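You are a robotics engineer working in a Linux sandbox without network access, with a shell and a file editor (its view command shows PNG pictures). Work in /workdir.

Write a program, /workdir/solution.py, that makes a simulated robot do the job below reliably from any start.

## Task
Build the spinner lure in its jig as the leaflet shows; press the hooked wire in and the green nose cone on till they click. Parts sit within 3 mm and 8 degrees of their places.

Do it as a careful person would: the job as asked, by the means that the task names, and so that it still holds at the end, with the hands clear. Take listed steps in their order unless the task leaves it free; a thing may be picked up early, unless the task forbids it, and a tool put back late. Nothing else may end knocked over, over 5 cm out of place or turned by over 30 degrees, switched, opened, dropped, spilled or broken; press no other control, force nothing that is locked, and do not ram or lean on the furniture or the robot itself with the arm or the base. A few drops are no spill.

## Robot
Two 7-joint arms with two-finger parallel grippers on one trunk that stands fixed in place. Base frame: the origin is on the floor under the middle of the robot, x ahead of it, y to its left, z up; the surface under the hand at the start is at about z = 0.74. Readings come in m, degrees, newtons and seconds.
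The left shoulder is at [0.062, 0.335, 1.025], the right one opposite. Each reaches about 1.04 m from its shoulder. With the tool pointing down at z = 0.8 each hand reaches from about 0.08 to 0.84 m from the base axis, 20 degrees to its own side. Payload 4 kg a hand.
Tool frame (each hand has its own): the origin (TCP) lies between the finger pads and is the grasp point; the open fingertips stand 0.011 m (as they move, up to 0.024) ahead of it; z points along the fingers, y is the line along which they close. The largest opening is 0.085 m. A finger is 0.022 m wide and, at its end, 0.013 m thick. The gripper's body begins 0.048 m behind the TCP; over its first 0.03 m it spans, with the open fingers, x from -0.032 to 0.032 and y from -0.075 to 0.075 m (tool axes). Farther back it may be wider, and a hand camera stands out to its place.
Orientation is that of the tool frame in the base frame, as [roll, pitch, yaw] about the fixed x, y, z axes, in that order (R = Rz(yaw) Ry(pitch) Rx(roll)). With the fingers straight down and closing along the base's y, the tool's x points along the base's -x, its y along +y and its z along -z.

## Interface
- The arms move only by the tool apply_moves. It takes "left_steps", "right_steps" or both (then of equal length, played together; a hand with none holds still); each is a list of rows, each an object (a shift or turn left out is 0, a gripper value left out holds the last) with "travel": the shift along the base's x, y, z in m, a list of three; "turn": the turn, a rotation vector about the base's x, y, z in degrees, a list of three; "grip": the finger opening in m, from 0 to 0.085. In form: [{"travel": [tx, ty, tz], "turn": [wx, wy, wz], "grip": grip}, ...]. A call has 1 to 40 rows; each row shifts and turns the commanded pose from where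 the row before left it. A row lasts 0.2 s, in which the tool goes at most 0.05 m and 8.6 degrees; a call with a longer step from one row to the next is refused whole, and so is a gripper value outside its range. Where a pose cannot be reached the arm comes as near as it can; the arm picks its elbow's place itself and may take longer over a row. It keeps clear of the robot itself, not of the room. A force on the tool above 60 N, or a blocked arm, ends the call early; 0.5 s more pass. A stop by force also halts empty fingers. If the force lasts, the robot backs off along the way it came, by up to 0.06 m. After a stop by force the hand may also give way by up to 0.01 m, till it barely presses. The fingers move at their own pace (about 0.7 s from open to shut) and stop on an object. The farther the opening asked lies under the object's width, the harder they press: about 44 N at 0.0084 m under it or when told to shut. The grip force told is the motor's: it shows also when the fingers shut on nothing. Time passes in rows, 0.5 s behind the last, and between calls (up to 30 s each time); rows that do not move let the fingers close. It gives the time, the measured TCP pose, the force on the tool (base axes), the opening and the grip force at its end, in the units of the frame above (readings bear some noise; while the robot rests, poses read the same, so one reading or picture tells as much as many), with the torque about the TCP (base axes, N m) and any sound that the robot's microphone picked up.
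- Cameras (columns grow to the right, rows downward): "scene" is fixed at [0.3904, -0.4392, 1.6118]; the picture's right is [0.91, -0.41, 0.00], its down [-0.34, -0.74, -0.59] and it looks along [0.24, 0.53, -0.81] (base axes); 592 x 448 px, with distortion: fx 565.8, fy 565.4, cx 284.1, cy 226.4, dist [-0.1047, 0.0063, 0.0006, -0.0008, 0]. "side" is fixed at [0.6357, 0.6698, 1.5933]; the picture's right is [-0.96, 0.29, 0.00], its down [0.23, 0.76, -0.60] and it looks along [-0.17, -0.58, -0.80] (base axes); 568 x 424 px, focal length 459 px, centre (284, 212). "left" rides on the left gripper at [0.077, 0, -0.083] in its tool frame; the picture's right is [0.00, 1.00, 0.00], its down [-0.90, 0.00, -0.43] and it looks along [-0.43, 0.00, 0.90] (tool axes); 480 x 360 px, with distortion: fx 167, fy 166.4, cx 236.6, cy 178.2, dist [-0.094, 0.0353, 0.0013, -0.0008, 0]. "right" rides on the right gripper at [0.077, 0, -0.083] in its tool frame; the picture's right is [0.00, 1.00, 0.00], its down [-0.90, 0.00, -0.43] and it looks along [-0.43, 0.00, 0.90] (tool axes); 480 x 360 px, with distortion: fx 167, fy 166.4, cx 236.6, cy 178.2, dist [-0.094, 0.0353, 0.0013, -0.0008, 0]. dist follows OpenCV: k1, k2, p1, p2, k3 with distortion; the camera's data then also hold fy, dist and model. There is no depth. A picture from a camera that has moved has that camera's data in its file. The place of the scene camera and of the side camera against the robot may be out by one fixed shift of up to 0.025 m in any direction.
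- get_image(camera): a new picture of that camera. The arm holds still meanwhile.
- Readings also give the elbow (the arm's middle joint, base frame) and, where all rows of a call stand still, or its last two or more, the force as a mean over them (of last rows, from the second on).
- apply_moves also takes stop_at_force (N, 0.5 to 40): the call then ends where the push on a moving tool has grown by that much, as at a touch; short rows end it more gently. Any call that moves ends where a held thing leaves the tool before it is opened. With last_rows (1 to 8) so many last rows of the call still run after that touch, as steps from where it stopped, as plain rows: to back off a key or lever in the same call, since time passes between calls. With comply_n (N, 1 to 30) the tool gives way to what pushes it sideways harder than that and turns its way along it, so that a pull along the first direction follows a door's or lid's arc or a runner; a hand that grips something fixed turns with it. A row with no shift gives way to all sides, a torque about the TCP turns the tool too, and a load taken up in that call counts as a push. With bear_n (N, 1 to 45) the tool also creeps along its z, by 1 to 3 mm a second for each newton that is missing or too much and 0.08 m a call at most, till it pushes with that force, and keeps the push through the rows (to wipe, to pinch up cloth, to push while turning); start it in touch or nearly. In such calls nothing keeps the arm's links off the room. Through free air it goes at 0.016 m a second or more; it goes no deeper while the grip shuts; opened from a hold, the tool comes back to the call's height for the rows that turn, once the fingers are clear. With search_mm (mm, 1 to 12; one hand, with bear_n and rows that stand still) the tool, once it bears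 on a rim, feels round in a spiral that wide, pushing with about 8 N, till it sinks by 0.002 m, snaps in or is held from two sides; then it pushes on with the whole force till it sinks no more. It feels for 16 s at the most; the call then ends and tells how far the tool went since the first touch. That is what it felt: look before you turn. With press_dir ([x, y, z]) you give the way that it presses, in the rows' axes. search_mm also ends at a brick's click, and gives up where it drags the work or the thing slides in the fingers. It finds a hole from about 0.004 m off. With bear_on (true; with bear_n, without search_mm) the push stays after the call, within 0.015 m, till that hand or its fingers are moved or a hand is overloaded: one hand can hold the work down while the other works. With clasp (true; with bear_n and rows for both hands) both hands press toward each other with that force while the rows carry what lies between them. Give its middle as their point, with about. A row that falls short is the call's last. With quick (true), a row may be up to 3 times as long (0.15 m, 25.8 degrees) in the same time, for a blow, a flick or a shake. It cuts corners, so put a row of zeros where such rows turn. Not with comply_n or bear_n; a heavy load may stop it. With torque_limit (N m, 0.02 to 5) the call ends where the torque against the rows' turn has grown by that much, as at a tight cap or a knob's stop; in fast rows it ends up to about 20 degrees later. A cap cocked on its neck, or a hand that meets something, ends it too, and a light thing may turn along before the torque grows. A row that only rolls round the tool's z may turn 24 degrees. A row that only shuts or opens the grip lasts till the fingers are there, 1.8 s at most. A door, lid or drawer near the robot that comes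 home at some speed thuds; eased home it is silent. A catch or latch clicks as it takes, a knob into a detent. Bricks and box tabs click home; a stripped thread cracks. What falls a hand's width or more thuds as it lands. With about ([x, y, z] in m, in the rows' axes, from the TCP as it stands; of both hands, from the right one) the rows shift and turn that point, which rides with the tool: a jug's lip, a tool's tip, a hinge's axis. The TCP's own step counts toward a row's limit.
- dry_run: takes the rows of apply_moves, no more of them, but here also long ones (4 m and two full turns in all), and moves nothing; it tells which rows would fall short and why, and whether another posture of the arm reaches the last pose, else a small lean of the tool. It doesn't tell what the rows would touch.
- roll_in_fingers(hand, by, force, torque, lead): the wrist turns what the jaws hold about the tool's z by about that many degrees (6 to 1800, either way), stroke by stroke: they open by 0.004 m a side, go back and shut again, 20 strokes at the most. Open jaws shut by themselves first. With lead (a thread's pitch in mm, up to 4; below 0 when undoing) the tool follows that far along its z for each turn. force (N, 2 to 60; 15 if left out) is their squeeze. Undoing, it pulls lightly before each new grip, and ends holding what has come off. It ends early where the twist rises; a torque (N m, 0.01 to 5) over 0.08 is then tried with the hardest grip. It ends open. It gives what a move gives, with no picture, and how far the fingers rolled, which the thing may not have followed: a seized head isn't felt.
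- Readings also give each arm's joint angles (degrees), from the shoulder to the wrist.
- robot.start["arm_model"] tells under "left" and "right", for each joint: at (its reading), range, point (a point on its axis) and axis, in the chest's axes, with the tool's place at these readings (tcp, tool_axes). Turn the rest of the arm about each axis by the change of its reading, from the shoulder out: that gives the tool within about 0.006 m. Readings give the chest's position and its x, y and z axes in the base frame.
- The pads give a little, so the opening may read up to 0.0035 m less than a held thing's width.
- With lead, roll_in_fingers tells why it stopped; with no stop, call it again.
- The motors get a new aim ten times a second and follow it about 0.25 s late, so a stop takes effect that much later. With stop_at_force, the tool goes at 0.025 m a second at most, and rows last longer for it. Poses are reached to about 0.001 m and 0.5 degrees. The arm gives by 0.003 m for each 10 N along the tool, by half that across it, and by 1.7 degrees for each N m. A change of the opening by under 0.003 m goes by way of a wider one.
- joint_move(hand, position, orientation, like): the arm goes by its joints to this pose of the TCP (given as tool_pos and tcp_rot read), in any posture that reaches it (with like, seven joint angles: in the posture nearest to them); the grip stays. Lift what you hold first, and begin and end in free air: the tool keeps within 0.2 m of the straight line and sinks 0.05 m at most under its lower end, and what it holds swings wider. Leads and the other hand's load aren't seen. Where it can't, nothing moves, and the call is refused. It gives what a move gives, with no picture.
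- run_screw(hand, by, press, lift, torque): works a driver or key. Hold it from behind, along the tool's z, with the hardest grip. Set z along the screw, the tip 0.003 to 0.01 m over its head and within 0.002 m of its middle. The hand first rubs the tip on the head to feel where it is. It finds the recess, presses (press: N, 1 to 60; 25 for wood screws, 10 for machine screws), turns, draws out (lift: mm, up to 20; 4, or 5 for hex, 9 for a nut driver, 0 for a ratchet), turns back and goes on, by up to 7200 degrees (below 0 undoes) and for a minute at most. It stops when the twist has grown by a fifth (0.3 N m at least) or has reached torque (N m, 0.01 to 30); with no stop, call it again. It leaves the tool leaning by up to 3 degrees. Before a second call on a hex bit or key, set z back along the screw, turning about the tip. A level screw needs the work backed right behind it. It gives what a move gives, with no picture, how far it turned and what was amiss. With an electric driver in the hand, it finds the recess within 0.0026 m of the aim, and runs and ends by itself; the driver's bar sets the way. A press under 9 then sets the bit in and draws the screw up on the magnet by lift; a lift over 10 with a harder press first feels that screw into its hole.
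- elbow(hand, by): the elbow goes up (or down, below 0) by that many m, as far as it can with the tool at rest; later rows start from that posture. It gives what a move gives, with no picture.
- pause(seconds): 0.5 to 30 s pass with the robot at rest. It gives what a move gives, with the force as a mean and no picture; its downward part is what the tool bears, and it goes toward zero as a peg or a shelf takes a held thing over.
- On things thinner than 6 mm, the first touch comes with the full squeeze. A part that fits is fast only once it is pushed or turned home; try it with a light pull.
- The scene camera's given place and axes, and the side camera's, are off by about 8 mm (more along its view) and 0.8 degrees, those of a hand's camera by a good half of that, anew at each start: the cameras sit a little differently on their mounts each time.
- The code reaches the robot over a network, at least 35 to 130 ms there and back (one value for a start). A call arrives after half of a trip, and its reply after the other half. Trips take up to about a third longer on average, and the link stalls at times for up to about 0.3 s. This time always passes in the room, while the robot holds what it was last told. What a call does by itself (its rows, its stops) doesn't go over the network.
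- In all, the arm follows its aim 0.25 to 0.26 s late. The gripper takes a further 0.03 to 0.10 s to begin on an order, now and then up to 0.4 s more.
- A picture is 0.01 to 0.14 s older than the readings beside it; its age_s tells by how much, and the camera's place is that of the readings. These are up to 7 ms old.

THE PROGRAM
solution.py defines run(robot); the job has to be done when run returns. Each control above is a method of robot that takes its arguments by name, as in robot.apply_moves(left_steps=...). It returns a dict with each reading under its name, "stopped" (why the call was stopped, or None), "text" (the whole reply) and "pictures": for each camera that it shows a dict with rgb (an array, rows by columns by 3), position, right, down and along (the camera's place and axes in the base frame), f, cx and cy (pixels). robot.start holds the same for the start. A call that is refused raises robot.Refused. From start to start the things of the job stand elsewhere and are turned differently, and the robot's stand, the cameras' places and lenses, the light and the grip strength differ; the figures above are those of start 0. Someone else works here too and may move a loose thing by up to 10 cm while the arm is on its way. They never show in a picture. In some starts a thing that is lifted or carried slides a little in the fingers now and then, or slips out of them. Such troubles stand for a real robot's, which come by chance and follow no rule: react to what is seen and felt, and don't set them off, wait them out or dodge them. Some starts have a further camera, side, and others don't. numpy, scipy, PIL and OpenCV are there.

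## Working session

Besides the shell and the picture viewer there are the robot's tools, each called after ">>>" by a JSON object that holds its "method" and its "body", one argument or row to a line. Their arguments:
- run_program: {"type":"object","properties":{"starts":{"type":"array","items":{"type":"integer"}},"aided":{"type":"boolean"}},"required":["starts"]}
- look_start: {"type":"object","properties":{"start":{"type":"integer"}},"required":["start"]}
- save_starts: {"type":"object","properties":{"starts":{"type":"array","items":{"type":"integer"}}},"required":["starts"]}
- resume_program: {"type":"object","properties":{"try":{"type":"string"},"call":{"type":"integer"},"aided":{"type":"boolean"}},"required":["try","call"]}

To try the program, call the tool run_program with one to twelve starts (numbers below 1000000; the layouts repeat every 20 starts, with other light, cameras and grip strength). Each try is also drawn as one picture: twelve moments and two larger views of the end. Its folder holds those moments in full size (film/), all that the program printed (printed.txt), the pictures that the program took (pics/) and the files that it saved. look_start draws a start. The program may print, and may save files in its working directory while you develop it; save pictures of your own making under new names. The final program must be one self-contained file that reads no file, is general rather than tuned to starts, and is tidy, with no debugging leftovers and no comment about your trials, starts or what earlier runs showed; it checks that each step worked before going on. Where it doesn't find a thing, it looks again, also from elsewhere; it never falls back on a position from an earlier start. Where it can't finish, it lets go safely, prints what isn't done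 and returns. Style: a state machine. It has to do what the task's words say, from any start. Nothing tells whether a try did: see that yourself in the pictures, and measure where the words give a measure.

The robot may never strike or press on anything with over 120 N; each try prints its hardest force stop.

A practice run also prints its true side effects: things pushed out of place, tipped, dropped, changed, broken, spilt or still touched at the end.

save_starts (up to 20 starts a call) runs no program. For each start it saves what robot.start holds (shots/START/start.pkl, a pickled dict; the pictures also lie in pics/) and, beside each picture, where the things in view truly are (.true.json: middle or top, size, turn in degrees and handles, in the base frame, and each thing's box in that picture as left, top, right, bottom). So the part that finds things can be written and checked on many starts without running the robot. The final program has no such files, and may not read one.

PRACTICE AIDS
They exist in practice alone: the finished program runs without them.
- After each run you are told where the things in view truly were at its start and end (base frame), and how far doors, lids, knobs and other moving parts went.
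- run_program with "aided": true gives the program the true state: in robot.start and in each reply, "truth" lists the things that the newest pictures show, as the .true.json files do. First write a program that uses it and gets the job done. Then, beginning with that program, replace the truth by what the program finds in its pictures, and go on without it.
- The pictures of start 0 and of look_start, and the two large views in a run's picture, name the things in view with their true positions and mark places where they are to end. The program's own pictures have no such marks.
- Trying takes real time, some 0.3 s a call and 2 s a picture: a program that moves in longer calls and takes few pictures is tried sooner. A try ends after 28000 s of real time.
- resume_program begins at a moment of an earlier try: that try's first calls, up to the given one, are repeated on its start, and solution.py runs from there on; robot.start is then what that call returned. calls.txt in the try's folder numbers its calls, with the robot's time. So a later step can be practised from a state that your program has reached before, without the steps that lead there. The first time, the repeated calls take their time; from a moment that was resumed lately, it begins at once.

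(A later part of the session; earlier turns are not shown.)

```bash
cd /workdir/dev && cat c_view.py d_fixed.py
```

```text
# -------------------------------------------------------------------- cameras

class View:
    """A picture with its camera's model. A hand's camera sits where its arm's lens says."""

    def __init__(self, picture, arm=None):
        self.rgb = picture["rgb"].astype(np.float32)
        self.focal = np.array([picture["f"], picture.get("fy", picture["f"])])
        self.centre = np.array([picture["cx"], picture["cy"]]) - 0.5
        self.dist = np.array(picture.get("dist", np.zeros(5)), float)
        self.given = Pose(picture["position"], frame(picture["along"], picture["right"]))
        self.arm, self.free, self.maps = arm, (None, None), {}
        if arm is not None:
            self.tool, self.gap = arm.pose, arm.gap
            self.other_arm = arm.other.shape()

    @property
    def camera(self):
        return self.given if self.arm is None else self.tool @ self.arm.lens

    def from_tool(self, tool):
        """What this camera would have in view with the tool elsewhere."""
        self.open_room()
        view = copy.copy(self)
        view.tool, view.other_arm = tool, self.arm.other.shape()
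        return view

    def distorted(self, xy):
        k1, k2, p1, p2, k3 = self.dist
        x, y = xy[..., 0], xy[..., 1]
        r = x * x + y * y
        gain = 1 + r * (k1 + r * (k2 + r * k3))
        return np.stack([x * gain + 2 * p1 * x * y + p2 * (r + 2 * x * x),
                         y * gain + p1 * (r + 2 * y * y) + 2 * p2 * x * y], -1)

    def project(self, points, camera=None):
        local = (camera or self.camera).into(points)
        xy = local[..., :2] / np.maximum(local[..., 2:], 1e-4)
        return self.distorted(np.clip(xy, -2.2, 2.2)) * self.focal + self.centre

    def rays(self, pixels):
        target = (np.asarray(pixels, float) - self.centre) / self.focal
        xy = target.copy()
        for _ in range(12):
            xy += 0.8 * (target - self.distorted(xy))
        return unit(np.concatenate([xy, np.ones_like(xy[..., :1])], -1) @ self.camera.R.T)

    def on_plane(self, pixels, z):
        rays, origin = self.rays(pixels), self.camera.p
        return origin + rays * (z - origin[2]) / np.minimum(rays[..., 2:], -1e-6)

    def hand_mask(self):
        """The pixels that the camera's own hand covers."""
        half, tip = self.gap / 2, tip_reach(self.gap)
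        pieces = [[(0.038, y, z) for y in (-0.04, 0.04) for z in (-0.052, -0.085)]]
        for s in (-1, 1):
            pieces.append([(x, s * (half + y), tip - z) for x in (-0.011, 0.011) for y in (0, 0.008) for z in (0, 0.04)]
                          + [(x, s * (half + 0.015), tip - 0.03) for x in (-0.009, 0.009)])
            pieces.append([(x, s * (half + y), tip - z) for x in (-0.014, 0.019)
                           for y, z in ((0.002, 0.04), (0.014, 0.035), (0.03, 0.05))]
                          + [(0.02, s * y, -0.07) for y in (0.004, 0.05)] + [(0.0, s * 0.075, -0.06)])
        mask = np.zeros(self.rgb.shape[:2], np.uint8)
        for piece in pieces:
            corners = self.project(np.array(piece), self.arm.lens)
            cv2.fillConvexPoly(mask, cv2.convexHull(np.round(corners).astype(np.int32)), 1)
        return mask

    def open_room(self):
        """For each pixel, how far off the camera's own hand and the picture's border are."""
        if self.free[0] is not self.arm.lens:
            hidden = self.hand_mask()
            hidden[0], hidden[-1], hidden[:, 0], hidden[:, -1] = 1, 1, 1, 1
            self.free = (self.arm.lens, cv2.distanceTransform(1 - hidden, cv2.DIST_L2, 3))
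        return self.free[1]

    def sees(self, points, margin=3, solid=True):
        """Which points are in the picture, not behind its hand, nor (if solid) the other arm or a leaflet."""
        local = self.camera.into(points)
        ahead = (local[..., 2] > 0.02) & (norm(local[..., :2]) < 2.1 * local[..., 2])
        clear = ahead & (sample(self.open_room(), self.project(points)) > margin)
        if solid and clear.any():
            balls, fingers = self.other_arm
            spots, centres = local[clear], self.camera.into(balls[:, :3])
            nearest = unit(spots) @ centres.T
            along = np.clip(nearest, 0, norm(spots)[:, None])
            hidden = np.any(np.sum(centres ** 2, 1) - 2 * along * nearest + along ** 2 < balls[:, 3] ** 2, -1)
            for box in (*fingers, *self.arm.room.screens.values()):
                hidden |= behind_box(self.camera.p, points[clear], *box)
            clear[clear.copy()] = ~hidden
        return clear

    def scale(self, points):
        """Pixels to the metre at these points."""
        return self.focal[0] / np.maximum(self.camera.into(points)[..., 2], 0.02)

    def map(self, maker):
        """A map that is worked out from this picture, once."""
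        if maker not in self.maps:
            self.maps[maker] = maker(self.rgb).astype(np.float32)
        return self.maps[maker]


def sample(image, pixels):
    """The picture's values at any places, between its pixels too."""
    flat = np.asarray(pixels, np.float32).reshape(-1, 2)
    if len(flat) == 0:
        return np.zeros((*np.shape(pixels)[:-1], *image.shape[2:]), np.float32)
    padded = np.resize(flat, (-(-len(flat) // 512), 512, 2))
    values = cv2.remap(image, padded, None, cv2.INTER_LINEAR, borderMode=cv2.BORDER_REPLICATE)
    return values.reshape(-1, *image.shape[2:])[:len(flat)].reshape(*np.shape(pixels)[:-1], *image.shape[2:])


def outline_normals(view, points, tangents, outward):
    """An outline's pixels, and the outward normals there, in a picture."""
    pixels = view.project(points)
    normals = unit(view.project(points + 1e-4 * tangents) - pixels)[:, ::-1] * [1, -1]
    side = np.sum(normals * (view.project(points + 1e-4 * outward) - pixels), 1)
    return pixels, normals * np.where(side < 0, -1, 1)[:, None]


def profiles(image, pixels, normals, reach):
    """The picture along each normal in half pixels, smoothed a little along the outline."""
    steps = np.arange(-reach, reach + 0.01, 0.5)
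    lines = pixels[:, None] + steps[:, None] * normals[:, None]
    sideways = normals[:, None, ::-1] * [0.7, -0.7]
    return steps, np.mean([sample(image, lines + k * sideways) for k in (-1, 0, 1)], 0)


def peaks(steps, scores):
    """Where each row of scores is highest, between the steps too, and how high it is."""
    best = np.clip(scores.argmax(1), 1, scores.shape[1] - 2)
    a, b, c = (scores[np.arange(len(best)), best + k] for k in (-1, 0, 1))
    shift = np.clip(0.5 * (a - c) / np.minimum(a - 2 * b + c, -1e-9), -1, 1)
    return steps[best] + shift * (steps[1] - steps[0]), b


def falling_edges(image, pixels, normals, reach):
    """The places near an outline where a picture falls most steeply outward, and by how much."""
    steps, values = profiles(image, pixels, normals, reach + 1.5)
    fall = values[:, :-6] + values[:, 1:-5] + values[:, 2:-4] - values[:, 4:-2] - values[:, 5:-1] - values[:, 6:]
    offsets, strength = peaks(steps[3:-3], fall / 3)
    return pixels + offsets[:, None] * normals, strength


def blur(image, sigma):
    return cv2.GaussianBlur(image, (0, 0), sigma)


def climb(score, pose, spread, rounds=12, count=250):
    """Search round a pose, along and about its own axes, for the one that scores best."""
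    random = np.random.default_rng(1)
    mean, cover = np.zeros(6), np.diag(np.square(spread))
    best = (-np.inf, pose)
    for _ in range(rounds):
        steps = random.multivariate_normal(mean, cover, count)
        steps[0] = mean
        places, axes = pose.out(steps[:, :3]), pose.R @ Rotation.from_rotvec(steps[:, 3:]).as_matrix()
        scores = score(places, axes)
        top = np.argsort(-scores)[:count // 8]
        if scores[top[0]] > best[0]:
            best = (scores[top[0]], Pose(places[top[0]], axes[top[0]]))
        mean = steps[top].mean(0)
        cover = 0.3 * cover + 0.8 * np.cov(steps[top].T)
    return best


def placed(points, places, axes):
    """Model points at many poses."""
    return places[:, None] + points @ axes.transpose(0, 2, 1)


def fit(views, pose, match, reaches, slack, start=None):
    """Move a model till its points lie on the marks that match() finds for them in the pictures.

    match(view, pose, reach) gives model points, their marks, the normals there and weights.
    slack is how far the model may well be off the pose, along and about its own axes.
    Gives the pose, and the weight of the marks that agree with it in each picture.
    """
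    start = pose.inv() @ (start or pose)
    x = np.r_[start.p, Rotation.from_matrix(start.R).as_rotvec()]

    def moved(x):
        return pose @ Pose(x[:3], rotvec(x[3:]))

    def misfit(x):
        return [np.sum((view.project(moved(x).out(points)) - marks) * normals, 1)
                for view, (points, marks, normals, _) in zip(views, found)]

    for reach in reaches:
        found = [match(view, moved(x), reach) for view in views]
        weights = np.concatenate([f[3] for f in found])
        for width in np.array([1.0, 0.5, 0.3, 0.25]) * max(reach, 1.6):
            error = np.concatenate(misfit(x))
            J = np.column_stack([np.concatenate(misfit(x + 1e-5 * e)) - error for e in np.eye(6)]) / 1e-5
            trust = weights / (1 + (error / width) ** 2) ** 2
            prior = 1 / np.square(slack)
            x = x - np.linalg.solve(J.T @ (J * trust[:, None]) + np.diag(prior), J.T @ (trust * error) + prior * x)
    return moved(x), np.array([np.sum(f[3] * (np.abs(error) < 0.9)) for f, error in zip(found, misfit(x))])


# ------------------------------------- the board, the jig and the leaflets
# The board's and the jig's frames lie in their tops, with y along their length.
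# A leaflet's frame lies in the middle of its foot, with x pointing to its back.

BOARD_SIZE = np.array([0.22, 0.32, 0.009])
HOLDER_SIZE, HOLDER_PLACE = np.array([0.025, 0.05, 0.034]), np.array([0.055, 0.105, 0.017])
PLATE_SIZE, JIG_HEIGHT = np.array([0.09, 0.12, 0.0144]), 0.052
LEAFLET_SIZE, LEAFLET_LEAN = np.array([0.17, 0.42, 0.30]), turn(EY, 28)


def warmth(rgb):
    return (rgb[..., 0] - rgb[..., 2]) / (rgb.sum(-1) + 20)


def lightness(rgb):
    return np.log((blur(rgb.min(-1), 0.7) + 5) / (np.median(rgb.min(-1)) + 5))


def level_grid(low, high, z, step):
    x, y = np.meshgrid(np.arange(low[0], high[0], step), np.arange(low[1], high[1], step), indexing="ij")
    return np.stack([x, y, np.full(x.shape, z)], -1)


def mosaic(views, maker, grid, least=0.3):
    """The mean of a map over the pictures that see each point of a grid; near pictures count more."""
    total, count = 0, 0
    for view in views:
        seen = view.sees(grid, 5) * np.clip(view.scale(grid) / 800, 0, 1) ** 2
        total, count = total + seen * sample(view.map(maker), view.project(grid)), count + seen
    return (total / (count + least)).astype(np.float32)


def summits(image, apart, count):
    """Rows and columns of the highest local peaks."""
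    places = np.argwhere((image == ndimage.maximum_filter(image, 2 * apart + 1)) & (image > 0))
    return places[np.argsort(-image[tuple(places.T)])[:count]]


def rectangle(size, count):
    """Points round a level rectangle, with their tangents and outward normals."""
    spread = np.linspace(-0.47, 0.47, count)[:, None]
    sides = [(EX, EY), (EY, EX), (-EX, EY), (-EY, EX)]
    points = np.vstack([(out / 2 + spread * along) * [*size[:2], 0] for out, along in sides])
    return points, np.repeat([s[1] for s in sides], count, 0), np.repeat([s[0] for s in sides], count, 0)


def find_edges(image, grid, sides, headings, count):
    """Poses, the best first, at which a mosaic falls outward over all the sides (points, normals) of a shape."""
    step = grid[1, 0, 0] - grid[0, 0, 0]
    half = int(max(norm(points).max() for points, _ in sides) / step) + 5

    def fall(points, outward, R):
        kernel = np.zeros((2 * half + 1, 2 * half + 1), np.float32)
        for offset in (-3, -2, -1, 1, 2, 3):
            cells = np.round((points / step + offset * outward) @ R.T).astype(int) + half
            np.add.at(kernel, (cells[:, 0], cells[:, 1]), -np.sign(offset) / (3 * len(points)))
        return cv2.filter2D(image, -1, kernel)

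    scores = np.array([np.min([fall(*side, turn(UP, heading)) for side in sides], 0) for heading in headings])
    return [(Pose(grid[row, column], turn(UP, headings[scores[:, row, column].argmax()])), scores[:, row, column].max())
            for row, column in summits(scores.max(0), half // 2, count)]


def find_rectangles(image, grid, size, count):
    points, _, outward = rectangle(size, 30)
    return find_edges(image, grid, list(zip(np.split(points, 4), np.split(outward, 4))), range(-90, 90, 5), count)


def find_board(views, table_z):
    """The top of the wooden board that has the size of the lure's parts board, or None."""
    grid = level_grid((0.05, -0.9), (1.0, 0.9), table_z + BOARD_SIZE[2], 0.005)
    found = find_rectangles(mosaic(views, warmth, grid, 0.01), grid, BOARD_SIZE, 1)
    return found[0][0] if found and found[0][1] > 0.05 else None


def calibrate(arm, views, board):
    """Fit the board's top and the lens's place on the hand to the board's edges in several views."""
    points, tangents, outward = rectangle(BOARD_SIZE, 40)
    prior = np.r_[np.full(3, 0.006), np.full(3, 0.012), 0.1]

    def model(x):
        return board.nudged([*x[:2], 0, 0, 0, x[2]]), LENS.nudged(x[3:9])

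    x = np.zeros(10)
    for reach in (12, 8, 4, 2.5, 2):
        top, arm.lens = model(x)
        found = []
        for view in views:
            spots, out = top.out(points), outward @ top.R.T
            keep = np.flatnonzero(view.sees(spots, 3 + int(reach)) & (np.sum((view.camera.p - spots) * out, 1) < 0.01))
            if len(keep):
                pixels, normals = outline_normals(view, spots[keep], tangents[keep] @ top.R.T, out[keep])
                edges, strength = falling_edges(view.rgb[..., 0] - view.rgb[..., 2], pixels, normals, reach)
                good = strength > 0.4 * np.median(strength)
                found.append((view, keep[good], edges[good], normals[good]))

        def misfit(x):
            top, lens = model(x)
            return np.concatenate([np.sum((view.project(top.out(points[keep]), view.tool @ lens) - edges) * normals, 1)
                                   + x[9] for view, keep, edges, normals in found] + [0.3 * x[3:] / prior])

        x = least_squares(misfit, x, loss="cauchy", f_scale=max(0.3, reach / 8), x_scale=1e-3, max_nfev=25).x
    top, arm.lens = model(x)
    return top, np.median(np.abs(misfit(x)))


def shade(rgb):
    return -rgb.mean(-1)


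def match_plate(view, jig, reach):
    """The outline of the jig's dark plate: its top's far edges and its foot's near ones."""
    points, tangents, outward = rectangle(PLATE_SIZE, 20)
    eye = jig.into(view.camera.p)
    near = np.sum((eye - points) * outward, 1) > 0
    points = points + np.outer(np.where(near, 0.003, PLATE_SIZE[2]) - JIG_HEIGHT, UP)
    crossings = points + (eye - points) * (np.linspace(-0.035, 0, 8)[:, None, None] - points[:, 2:]) / (eye[2] - points[:, 2:])
    keep = view.sees(jig.out(points), 3 + reach) & ~np.all(np.abs(crossings[..., :2]) < [0.014, 0.029], -1).any(0)
    pixels, normals = outline_normals(view, jig.out(points[keep]), tangents[keep] @ jig.R.T, outward[keep] @ jig.R.T)
    edges, strength = falling_edges(view.map(shade), pixels, normals, reach)
    contrast = strength / (10 - sample(view.map(shade), edges))
    return points[keep], edges, normals, np.clip(contrast / 0.15 - 0.4, 0, 1) * np.where(near[keep], 0.4, 1)


def fit_jig(views, jig, slack=0.003):
    """The jig's pose near a guess, and how much of its outline the pictures show there."""
    reaches = (8, 4, 2, 1.5) if slack > 0.004 else (4, 2, 1.5)
    jig, agreeing = fit(views, jig, match_plate, reaches, [slack, slack, 1e-4, 1e-5, 1e-5, 15 * slack])
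    return jig, agreeing.sum() / 40


def find_jig(views, table_z):
    """The jig's pose, or None."""
    grid = level_grid((0.1, -0.7), (0.9, 0.7), table_z + 0.008, 0.004)
    found = find_rectangles(-mosaic(views, lightness, grid, 0.01), grid, PLATE_SIZE, 3)
    fits = [fit_jig(views, pose.moved((JIG_HEIGHT - 0.008) * UP), 0.008) for pose, score in found if score > 0.12]
    jig, seen = max(fits, key=lambda result: result[1], default=(None, 0))
    return jig if seen > 0.8 else None


def find_leaflets(views, table_z):
    """The poses of the leaflets that stand on the table, facing the robot."""
    _, width, height = LEAFLET_SIZE
    face = LEAFLET_LEAN[:, 2]
    foot = np.outer(np.linspace(-0.48, 0.48, 24), width * EY)
    flank = np.outer(np.linspace(0.03, 0.6, 6), height * face)
    points = np.vstack([foot, flank + width / 2 * EY, flank - width / 2 * EY])
    inside = points + 0.008 * np.repeat([face, -EY, EY], [24, 6, 6], 0)
    outside = points + 0.010 * np.repeat([-EX, EY, -EY], [24, 6, 6], 0)
    grid = level_grid((0.3, -1.1), (1.15, 0.8), table_z, 0.006)
    leaflets = []
    for seed, _ in find_edges(mosaic(views, lightness, grid, 0.01), grid, [(foot, -EX)], range(-44, 45, 4), 8):
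        seen = np.array([view.sees(seed.out(points), 6) for view in views])
        seen = seen / np.maximum(seen.sum(0), 1)

        def score(places, axes):
            falls = sum(weight * np.clip(sample(view.map(lightness), view.project(placed(inside, places, axes)))
                                         - sample(view.map(lightness), view.project(placed(outside, places, axes))),
                                         -0.6, 0.6) for view, weight in zip(views, seen))
            return np.sqrt(np.clip(falls[:, :24].mean(1), 0, 1) * np.clip(falls[:, 24:].mean(1) + 0.02, 0, 1))

        best, pose = climb(score, seed, [0.008, 0.05, 0, 0, 0, 0.04], 8, 160)
        leaflets.append((best, pose))
    kept = []
    for best, pose in sorted(leaflets, key=lambda result: -result[0]):
        if best > 0.2 and all(norm(pose.p - other.p) > 0.3 for other in kept):
            kept.append(pose)
    return kept


def find_holder(views, board):
    """The wooden block on the board: it stands in one of two corners, and has a dark slot."""
    slot = np.outer(np.linspace(-0.012, 0.012, 7), EY) + HOLDER_SIZE[2] / 2 * UP
    places = [board @ Pose(HOLDER_PLACE * [side, side, 1]) for side in (1, -1)]
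    return min(places, key=lambda place: mosaic(views, lightness, place.out(slot)).mean())


class Ground:
    """The stretch of table round the parts board and the jig, where loose parts may lie."""

    def __init__(self, board, jig, table_z):
        self.table_z = table_z
        self.low = np.minimum(board.p[:2] - [0.3, 0.33], jig.p[:2] - 0.2)
        self.high = np.maximum(board.p[:2] + [0.33, 0.3], jig.p[:2] + 0.2)

    def grid(self, height, step=0.002):
        return level_grid(self.low, self.high, self.table_z + height, step)

    def under(self, z):
        """The height of the table or of the board, whichever is nearer."""
        return self.table_z + BOARD_SIZE[2] * (z > self.table_z + BOARD_SIZE[2] / 2)
```

```bash
cd /workdir/dev && cat f_parts.py g_propeller.py k_grasp.py
```

```text
# ------------------------------------------------------------ the round parts
# A part's frame has the origin at half its height and z along its bore, toward its top.

def sphere_directions(count):
    z = np.linspace(1, -1, count)
    around = 2.399963 * np.arange(count)
    return np.column_stack([np.sqrt(1 - z * z) * np.cos(around), np.sqrt(1 - z * z) * np.sin(around), z])


AXES = sphere_directions(700)
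NUDGES = np.vstack([sphere_directions(30) * size for size in (0.3, 0.65, 1)])


def touching_planes(view, part, near):
    """Planes through the camera that touch the part's outline: normals, offsets and pixels to the metre."""
    if not view.sees(near[None], 0, solid=False)[0]:
        return None
    patches, scale = view.map(part.patches), view.scale(near)
    rays = np.array([level(a)[:2] for a in range(0, 360, 6)])
    inside = np.round(view.project(near) + np.vstack([rays * r * part.reach * scale for r in (0.2, 0.5, 0.8)]))
    counts = np.bincount(sample(patches, inside).astype(int))[1:]
    if counts.sum() < 15:
        return None
    patch = (patches == counts.argmax() + 1).astype(np.uint8)
    hull = cv2.convexHull(cv2.findNonZero(patch))
    cv2.fillConvexPoly(patch, hull, 1)
    middle = np.argwhere(patch).mean(0)[::-1]
    steps = np.arange(0, 2.5 * part.reach * scale, 0.25)
    length = 0.25 * sample(patch.astype(np.float32), middle + steps[:, None] * rays[:, None]).sum(1)
    edges, strength = falling_edges(view.map(part.tinted), middle + (length[:, None] + 0.4) * rays, rays, 2)
    length = ndimage.gaussian_filter1d(ndimage.median_filter(norm(edges - middle), 3, mode="wrap"), 0.8, mode="wrap")
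    edges = middle + length[:, None] * rays
    spots = view.camera.p + view.rays(edges) * norm(near - view.camera.p)
    good = view.sees(spots, 1) & (strength > 0.25 * np.median(strength))
    good = ndimage.minimum_filter1d(good, 3, mode="wrap")
    outward = rays[::2]
    farthest = (outward @ edges.T).argmax(1)
    outward, marks = outward[good[farthest]], edges[farthest[good[farthest]]]
    normals = unit(np.cross(view.rays(marks + outward[:, ::-1] * [-1, 1]), view.rays(marks)))
    return normals, normals @ view.camera.p, np.full(len(normals), scale)


def brightness(rgb):
    return rgb.max(-1)


def bore_evidence(view, part, middles, axes):
    """How plainly a picture shows the bore's dark mouth where each pose has it."""
    facing = np.sum(axes * unit(view.camera.p - middles), 1)
    mouths = view.project(middles + axes * (np.sign(facing) * (part.half - 0.002))[:, None])
    ring = np.array([level(a)[:2] for a in range(0, 360, 45)]) * view.scale(middles[0])
    bright = view.map(brightness)
    typical = np.percentile(sample(bright, view.project(middles[0]) + np.vstack([ring * 0.003, ring * 0.005])), 60)
    values = np.clip(sample(bright, mouths[:, None] + np.vstack([ring * 0.001, ring * 0.004])) / (typical + 1), 0, 1)
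    contrast = np.sort(values[:, 8:])[:, 1:5].mean(1) - values[:, :8].mean(1)
    shown = np.clip(np.abs(facing) * 4 - 1.4, 0, 1) * ((facing < 0) | part.bored_through)
    return (np.clip(contrast, 0, 1) - 0.08) * shown


def fit_round(views, part, guess, slack, firmness=0.0):
    """A round part's pose from its outlines and bore, and the share of the outlines that agrees.

    slack is how far the guess may be off along its axes. With no firmness the part may lie
    any way, and upright is likeliest; else its bore keeps near that of the guess.
    """
    found = [(view, touching_planes(view, part, guess.p)) for view in views]
    found = [(view, planes) for view, planes in found if planes is not None and len(planes[0]) >= 8]
    if not found:
        return guess, 0.0
    normals, offsets, scales = (np.concatenate(a) for a in zip(*(planes for _, planes in found)))
    J = np.column_stack([normals * scales[:, None], np.ones(len(scales))])
    prior = np.zeros((4, 4))
    prior[:3, :3], prior[3, 3] = guess.R @ np.diag(1 / np.square(slack * np.ones(3))) @ guess.R.T, 10

    def judged(axes):
        wanted = (offsets - normals @ guess.p - part.extent(axes @ normals.T)) * scales
        trust = np.ones_like(wanted)
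        for width in (2.0, 0.8, 0.5, 0.5):
            weighted = trust[:, :, None] * J
            x = np.linalg.solve(weighted.transpose(0, 2, 1) @ J + prior, (wanted[:, None] @ weighted)[:, 0, :, None])[..., 0]
            error = wanted - x @ J.T
            trust = 1 / (1 + (error / width) ** 2)
        middles = guess.p + x[:, :3]
        cost = 0.25 * np.sum(np.log1p((error / 0.5) ** 2), 1) + np.sum(x @ prior * x, 1)
        cost -= 15 * sum(np.minimum(view.scale(guess.p) / 1000, 1.5) ** 2 * bore_evidence(view, part, middles, axes)
                         for view, _ in found)
        cost += firmness * (angle(axes, guess.z) / 10) ** 2 if firmness else 6 * (axes[:, 2] < -0.5)
        return cost, middles, np.mean(np.abs(error) < 0.7, 1)

    axes = np.vstack([guess.z, AXES[AXES @ (guess.z if firmness else UP)
                                    > (0.6 if firmness else -0.05 if part.reversible else -2)]])
    for spread in (0.08, 0.025, 0):
        cost, middles, shares = judged(axes)
        best = cost.argmin()
        axes = unit(axes[best] + spread * np.vstack([np.zeros(3), NUDGES]))
    pose, share = Pose(middles[best], swing(guess.z, axes[0]) @ guess.R), shares[best]
    likeliest = guess.z if firmness else UP
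    plain, middles, shares = judged(likeliest[None])
    if plain[0] < cost[best] + 2.5 or angle(pose.z, likeliest) < 12:
        pose, share = Pose(middles[0], swing(guess.z, likeliest) @ guess.R), shares[0]
    return pose, share * len(found) / max(len(found), sum(view.sees(pose.p[None], 8)[0] for view in views))


def find_round(views, part, ground):
    """The places where the part may lie, each with a measure of how well it fits, the best first."""
    grid = ground.grid(0.015)
    spots = blur(mosaic(views, part.coloured, grid), 3)
    results = []
    for row, column in summits(spots, 8, 4):
        if spots[row, column] > 0.1:
            pose, share = fit_round(views, part, Pose(grid[row, column]), 0.015)
            if share and -0.002 < pose.p[2] - ground.table_z - 0.005 < 0.03:
                results.append((pose, share))
    return sorted(results, key=lambda result: -result[1])


def pale_on_green(rgb):
    return rgb[..., 0] / (rgb[..., 1] + 10)


def fit_eye(views, pose, half):
    """A cone's pose with x in the plane of its eye, from the pictures that look along the cone."""
    above = [view for view in views if angle(view.camera.p - pose.p, pose.z) < 28 and view.sees(pose.p[None], 0)[0]]
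    if not above:
        return pose
    ring = np.array([0.003 * bearing(0, slant) + (half + 0.003) * UP for slant in np.linspace(-90, 90, 9)])
    points, weights = np.vstack([ring, ring + 0.002 * EY, ring - 0.002 * EY]), np.repeat([1, -0.5, -0.5], len(ring))
    places = pose.out(level_grid((-0.0012, -0.0012), (0.0013, 0.0013), 0, 0.0003).reshape(-1, 3))

    def score(axes):
        spots = placed(points, places, axes[None])
        return sum(view.scale(pose.p) ** 3 * sample(view.map(pale_on_green), view.project(spots)) @ weights
                   for view in above).max()

    turns = [pose.R @ turn(UP, heading) for heading in range(-90, 90)]
    return Pose(pose.p, turns[ndimage.gaussian_filter1d([score(axes) for axes in turns], 8, mode="wrap").argmax()])


# -------------------------------------------------------------- the propeller
# Its frame has x along the blades.

HUB_RADIUS, HUB_HALF = 0.006, 0.007
BLADE_MIDDLE, BLADE_TIP, BLADE_PITCH = 0.021, 0.0283, 28


def blade_outline():
    """Points round the edges of both blades, with their tangents."""
    half = np.array([(8, 4.2), (11, 5.2), (14, 6.2), (17, 7.1), (20, 7.8), (23, 6.7), (25.6, 4.9), (27.5, 2.3)]) * MM
    flat = np.vstack([half, (BLADE_TIP, 0), half[::-1] * [1, -1]])
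    blade = np.column_stack([flat, np.zeros(len(flat))]) @ turn(EX, BLADE_PITCH).T
    tangents = unit(np.gradient(blade, axis=0))
    return np.vstack([blade, blade * [-1, -1, 1]]), np.vstack([tangents, tangents * [-1, -1, 1]])


BLADE_POINTS, BLADE_TANGENTS = blade_outline()
CIRCLE = np.array([level(a) for a in range(0, 360, 30)])
SECTIONS = np.eye(8)[[0] * 6 + [1] * 5 + [2] * 6 + [3] * 6 + [4] * 5 + [5] * 6
                     + [6, 6, 7, 7, 7, 6] * 2 + [6, 7, 7] * 2 + [7] * 6]


def edge_field(rgb):
    """For each pixel, how plainly an edge runs there, as a vector at twice the angle of its normal."""
    smooth = blur(rgb, 0.6)
    dx, dy = (cv2.Scharr(smooth, -1, *order) / 32 for order in ((1, 0), (0, 1)))
    field = np.stack([np.mean(dx * dx - dy * dy, -1), np.mean(2 * dx * dy, -1)], -1)
    field /= (blur(smooth.mean(-1), 2)[..., None] + 20) ** 2
    field /= norm(field)[..., None] + 0.035 ** 2
    grey = np.clip((0.5 - np.ptp(smooth, axis=-1) / (smooth.max(-1) + 10)) / 0.2, 0, 1)
    return field * ndimage.maximum_filter(grey, 3)[..., None]


def propeller_outline(eye, places, axes):
    """The edges that an eye sees of the propeller at many poses: points and tangents in its frame."""
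    toward = unit(np.einsum("ni,nij->nj", eye - places, axes))
    face, aside = np.outer(np.sign(toward[:, 2]) * HUB_HALF, UP)[:, None], unit(np.cross(UP, toward))[:, None]
    flank = [side * HUB_RADIUS * aside + z * UP for side in (-1, 1) for z in (-0.004, 0, 0.004)]
    points = np.concatenate([BLADE_POINTS + 0 * face, face + HUB_RADIUS * CIRCLE, face * 0.65 + 0.0023 * CIRCLE[::2],
                             *flank], 1)
    return points, np.vstack([BLADE_TANGENTS, np.cross(UP, CIRCLE), np.cross(UP, CIRCLE[::2]), np.tile(UP, (6, 1))])


def propeller_score(views, pose):
    """A measure, for poses near the given one, of how well the pictures show the propeller there."""
    seen = [view.sees(pose.out(propeller_outline(view.camera.p, pose.p[None], pose.R[None])[0][0]), 2)
            * min(view.scale(pose.p) / 1000, 1.5) for view in views]
    weights = np.sum(seen, 0) @ SECTIONS + 1

    def score(places, axes):
        total = np.zeros((len(places), len(weights)))
        for view, weight in zip(views, seen):
            if weight.any():
                outline = propeller_outline(view.camera.p, places, axes)
                total += along_field(view, edge_field, *outline, places, axes) * weight @ SECTIONS
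        return overall((total + 0.2) / weights)

    return score


def propeller_likeness(views, pose):
    return distinctness(propeller_score(views, pose), pose, 0.014 * EX)


def fit_propeller(views, pose, shift=0.002, lean=5, roll=8):
    """The propeller's pose near a guess, and how well the pictures bear it out."""
    spread = np.r_[shift * np.ones(3), np.radians([roll, lean, lean])]
    _, pose = climb(propeller_score(views, pose), pose, spread, 7, 160)
    _, pose = climb(propeller_score(views, pose), pose, spread / 3, 7, 120)
    return (pose if pose.z[2] > 0 else pose @ Pose([0, 0, 0], turn(EX, 180))), propeller_likeness(views, pose)


def find_propeller(views, ground):
    """Look for the propeller where it lies: two blade outlines and a hub's."""
    step = 0.0015
    grid = ground.grid(0.012, step)
    field, count = 0, 0.3
    for view in views:
        seen = view.sees(grid, 5) * np.clip(view.scale(grid) / 800, 0, 1) ** 2
        field, count = field + seen[..., None] * edge_field(sample(view.rgb, view.project(grid))), count + seen
    field = blur((field / count[..., None]).astype(np.float32), 0.8)
    rows, columns = field.shape[:2]
    field = np.pad(field, ((22, 22), (22, 22), (0, 0))).transpose(2, 0, 1).copy()

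    def response(points, tangents):
        cells = np.round(points[:, :2] / step).astype(int) + 22
        total = sum(a * field[0, r:r + rows, c:c + columns] + b * field[1, r:r + rows, c:c + columns]
                    for (r, c), (a, b) in zip(cells, doubled(tangents[:, 1::-1]).tolist()))
        return cv2.dilate(np.clip(total / len(points), 0, 1), np.ones((3, 3)))

    points, tangents = propeller_outline(UP, np.zeros((1, 3)), np.eye(3)[None])
    headings = np.arange(0, 180, 10)
    scores = np.array([np.prod([response(points[0, section] @ turn(UP, h).T, tangents[section] @ turn(UP, h).T) + 0.04
                                for section in SECTIONS.T > 0], 0) for h in headings])
    results = []
    for row, column in summits(blur(scores.max(0), 1), 8, 7):
        start = Pose(grid[row, column], turn(UP, headings[scores[:, row, column].argmax()]))
        near = [view for view in views if view.sees(start.p[None])[0]]
        for roll in (0, 45, -45, 90):
            pose = start @ Pose([0, 0, 0], turn(EX, roll))
            _, pose = climb(propeller_score(near, pose), pose, [0.002, 0.002, 0.003, 0.25, 0.12, 0.12], 4, 100)
            results.append((propeller_likeness(near, pose), pose))
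    results.sort(key=lambda result: -result[0])
    return max((fit_propeller(views, pose) for _, pose in results[:3]), key=lambda result: result[1], default=(None, 0))


# --------------------------------------------------------------------- grasps

LET_GO = 0.009


def finger_points(gap):
    """Points in the tool frame on the ends of both fingers."""
    return np.array([[x, side * (gap / 2 + y), tip_reach(gap) - z] for side in (-1, 1)
                     for x in (-0.011, -0.004, 0.004, 0.011)
                     for y, z in ((0, 0), (0.005, 0), (0.01, 0), (0.013, 0.004), (0.013, 0.02), (0, 0.02), (0.016, 0.035))])


def hand_room(pose, gaps, balls):
    """How far the hand stays from some balls, at these openings."""
    if len(balls) == 0:
        return np.inf
    local, least = pose.into(balls[:, :3])[:, None], np.inf
    for gap in gaps:
        middles, half = finger_boxes(gap)
        rest = hand_balls(gap)[4:]
        distances = np.hstack([box_distance(local - middles, half), norm(local - rest[:, :3]) - rest[:, 3]])
        least = min(least, (distances.min(1) - balls[:, 3]).min())
    return least


class Grasp:
    """A way to take a thing: the tool's pose, the opening to come with and the width that is gripped."""

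    def __init__(self, pose, opening, width, cost):
        self.pose, self.opening, self.cost = pose, opening, cost
        self.width = self.narrowest = width
        self.above, self.q = pose.moved(0.05 * UP), None


def pinch(room, others, point, axes, width, deepest, cost=0.0, corner=False):
    """A list with the best grasp of a point with these tool axes, empty where the fingers have no room.

    The point comes as deep between the pads as the ground allows: from their ends or, for a
    leaning tool, from their lower corners. others are balls that the hand should keep clear of.
    """
    grasps = []
    for spare in (0.016, 0.011, 0.007):
        gaps = np.linspace(width, width + spare, 3)
        depths = np.arange(deepest, 0.0008, -0.0002)
        places = point - np.column_stack([(depths - 0.011) * corner, 0 * depths, tip_reach(width) - depths]) @ axes.T
        fingers = np.vstack([finger_points(gap) for gap in gaps]) @ axes.T
        clear = room.distance(places[:, None] + fingers, ("parts",)).min(1) > 1.5 * MM
        if clear.any():
            pose, depth = Pose(places[clear.argmax()], axes), depths[clear.argmax()]
            free = min(hand_room(pose, gaps, others), 0.004)
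            grasps.append(Grasp(pose, width + spare, width, cost + 10 * np.clip(1 - depth / 0.004, 0, 1) ** 2
                                + 6 * (1 - free / 0.004) ** 2 + 120 * (0.016 - spare)))
    return sorted(grasps, key=lambda grasp: grasp.cost)[:1]


def reachable(arm, grasps, limit, onward=lambda grasp: 0.0):
    """The cheapest grasp that the arm reaches, or None; onward tells the cost of what has to follow it."""
    best, least = None, np.inf
    for grasp in sorted(grasps, key=lambda grasp: grasp.cost):
        if grasp.cost > min(least - 0.3, limit):
            break
        grasp.q, cost = arm.posture(grasp.above, 0.002, gap=grasp.opening)
        if grasp.q is None or grasp.cost + cost > least:
            continue
        low = arm.kin.refined(grasp.q, grasp.pose)
        if low is None or arm.clearance(low, grasp.opening, reaching=True) < 0.001:
            continue
        cost += grasp.cost + onward(grasp)
        if cost < least:
            best, least = grasp, cost
    return best


def layings(thing, held, gap):
    """Tool poses that set a held thing down on the origin, each with a cost, the cheapest first."""
    options, hand = [], hand_balls(gap + LET_GO)[4:]
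    fingers = np.vstack([finger_points(gap), finger_points(gap + LET_GO)])
    for axis, lean in [(EY, lean) for lean in range(-70, 71, 5)] + [(EX, lean) for lean in range(-40, 41, 5) if lean]:
        tool = Pose([0, 0, 0], turn(axis, lean) @ leaning(0, 0))
        balls = balls_at(tool @ held, thing.balls)
        foot = (balls[:, 2] - balls[:, 3]).min()
        lowest = min(foot, tool.out(fingers)[:, 2].min(), (tool.out(hand[:, :3])[:, 2] - hand[:, 3]).min() - 0.002)
        options.append((thing.unrest((tool @ held).R) + 700 * (foot - lowest) + abs(lean) / 60,
                        tool.moved(-np.array([*balls[:, :2].mean(0), lowest]))))
    return sorted(options, key=lambda option: option[0])
```

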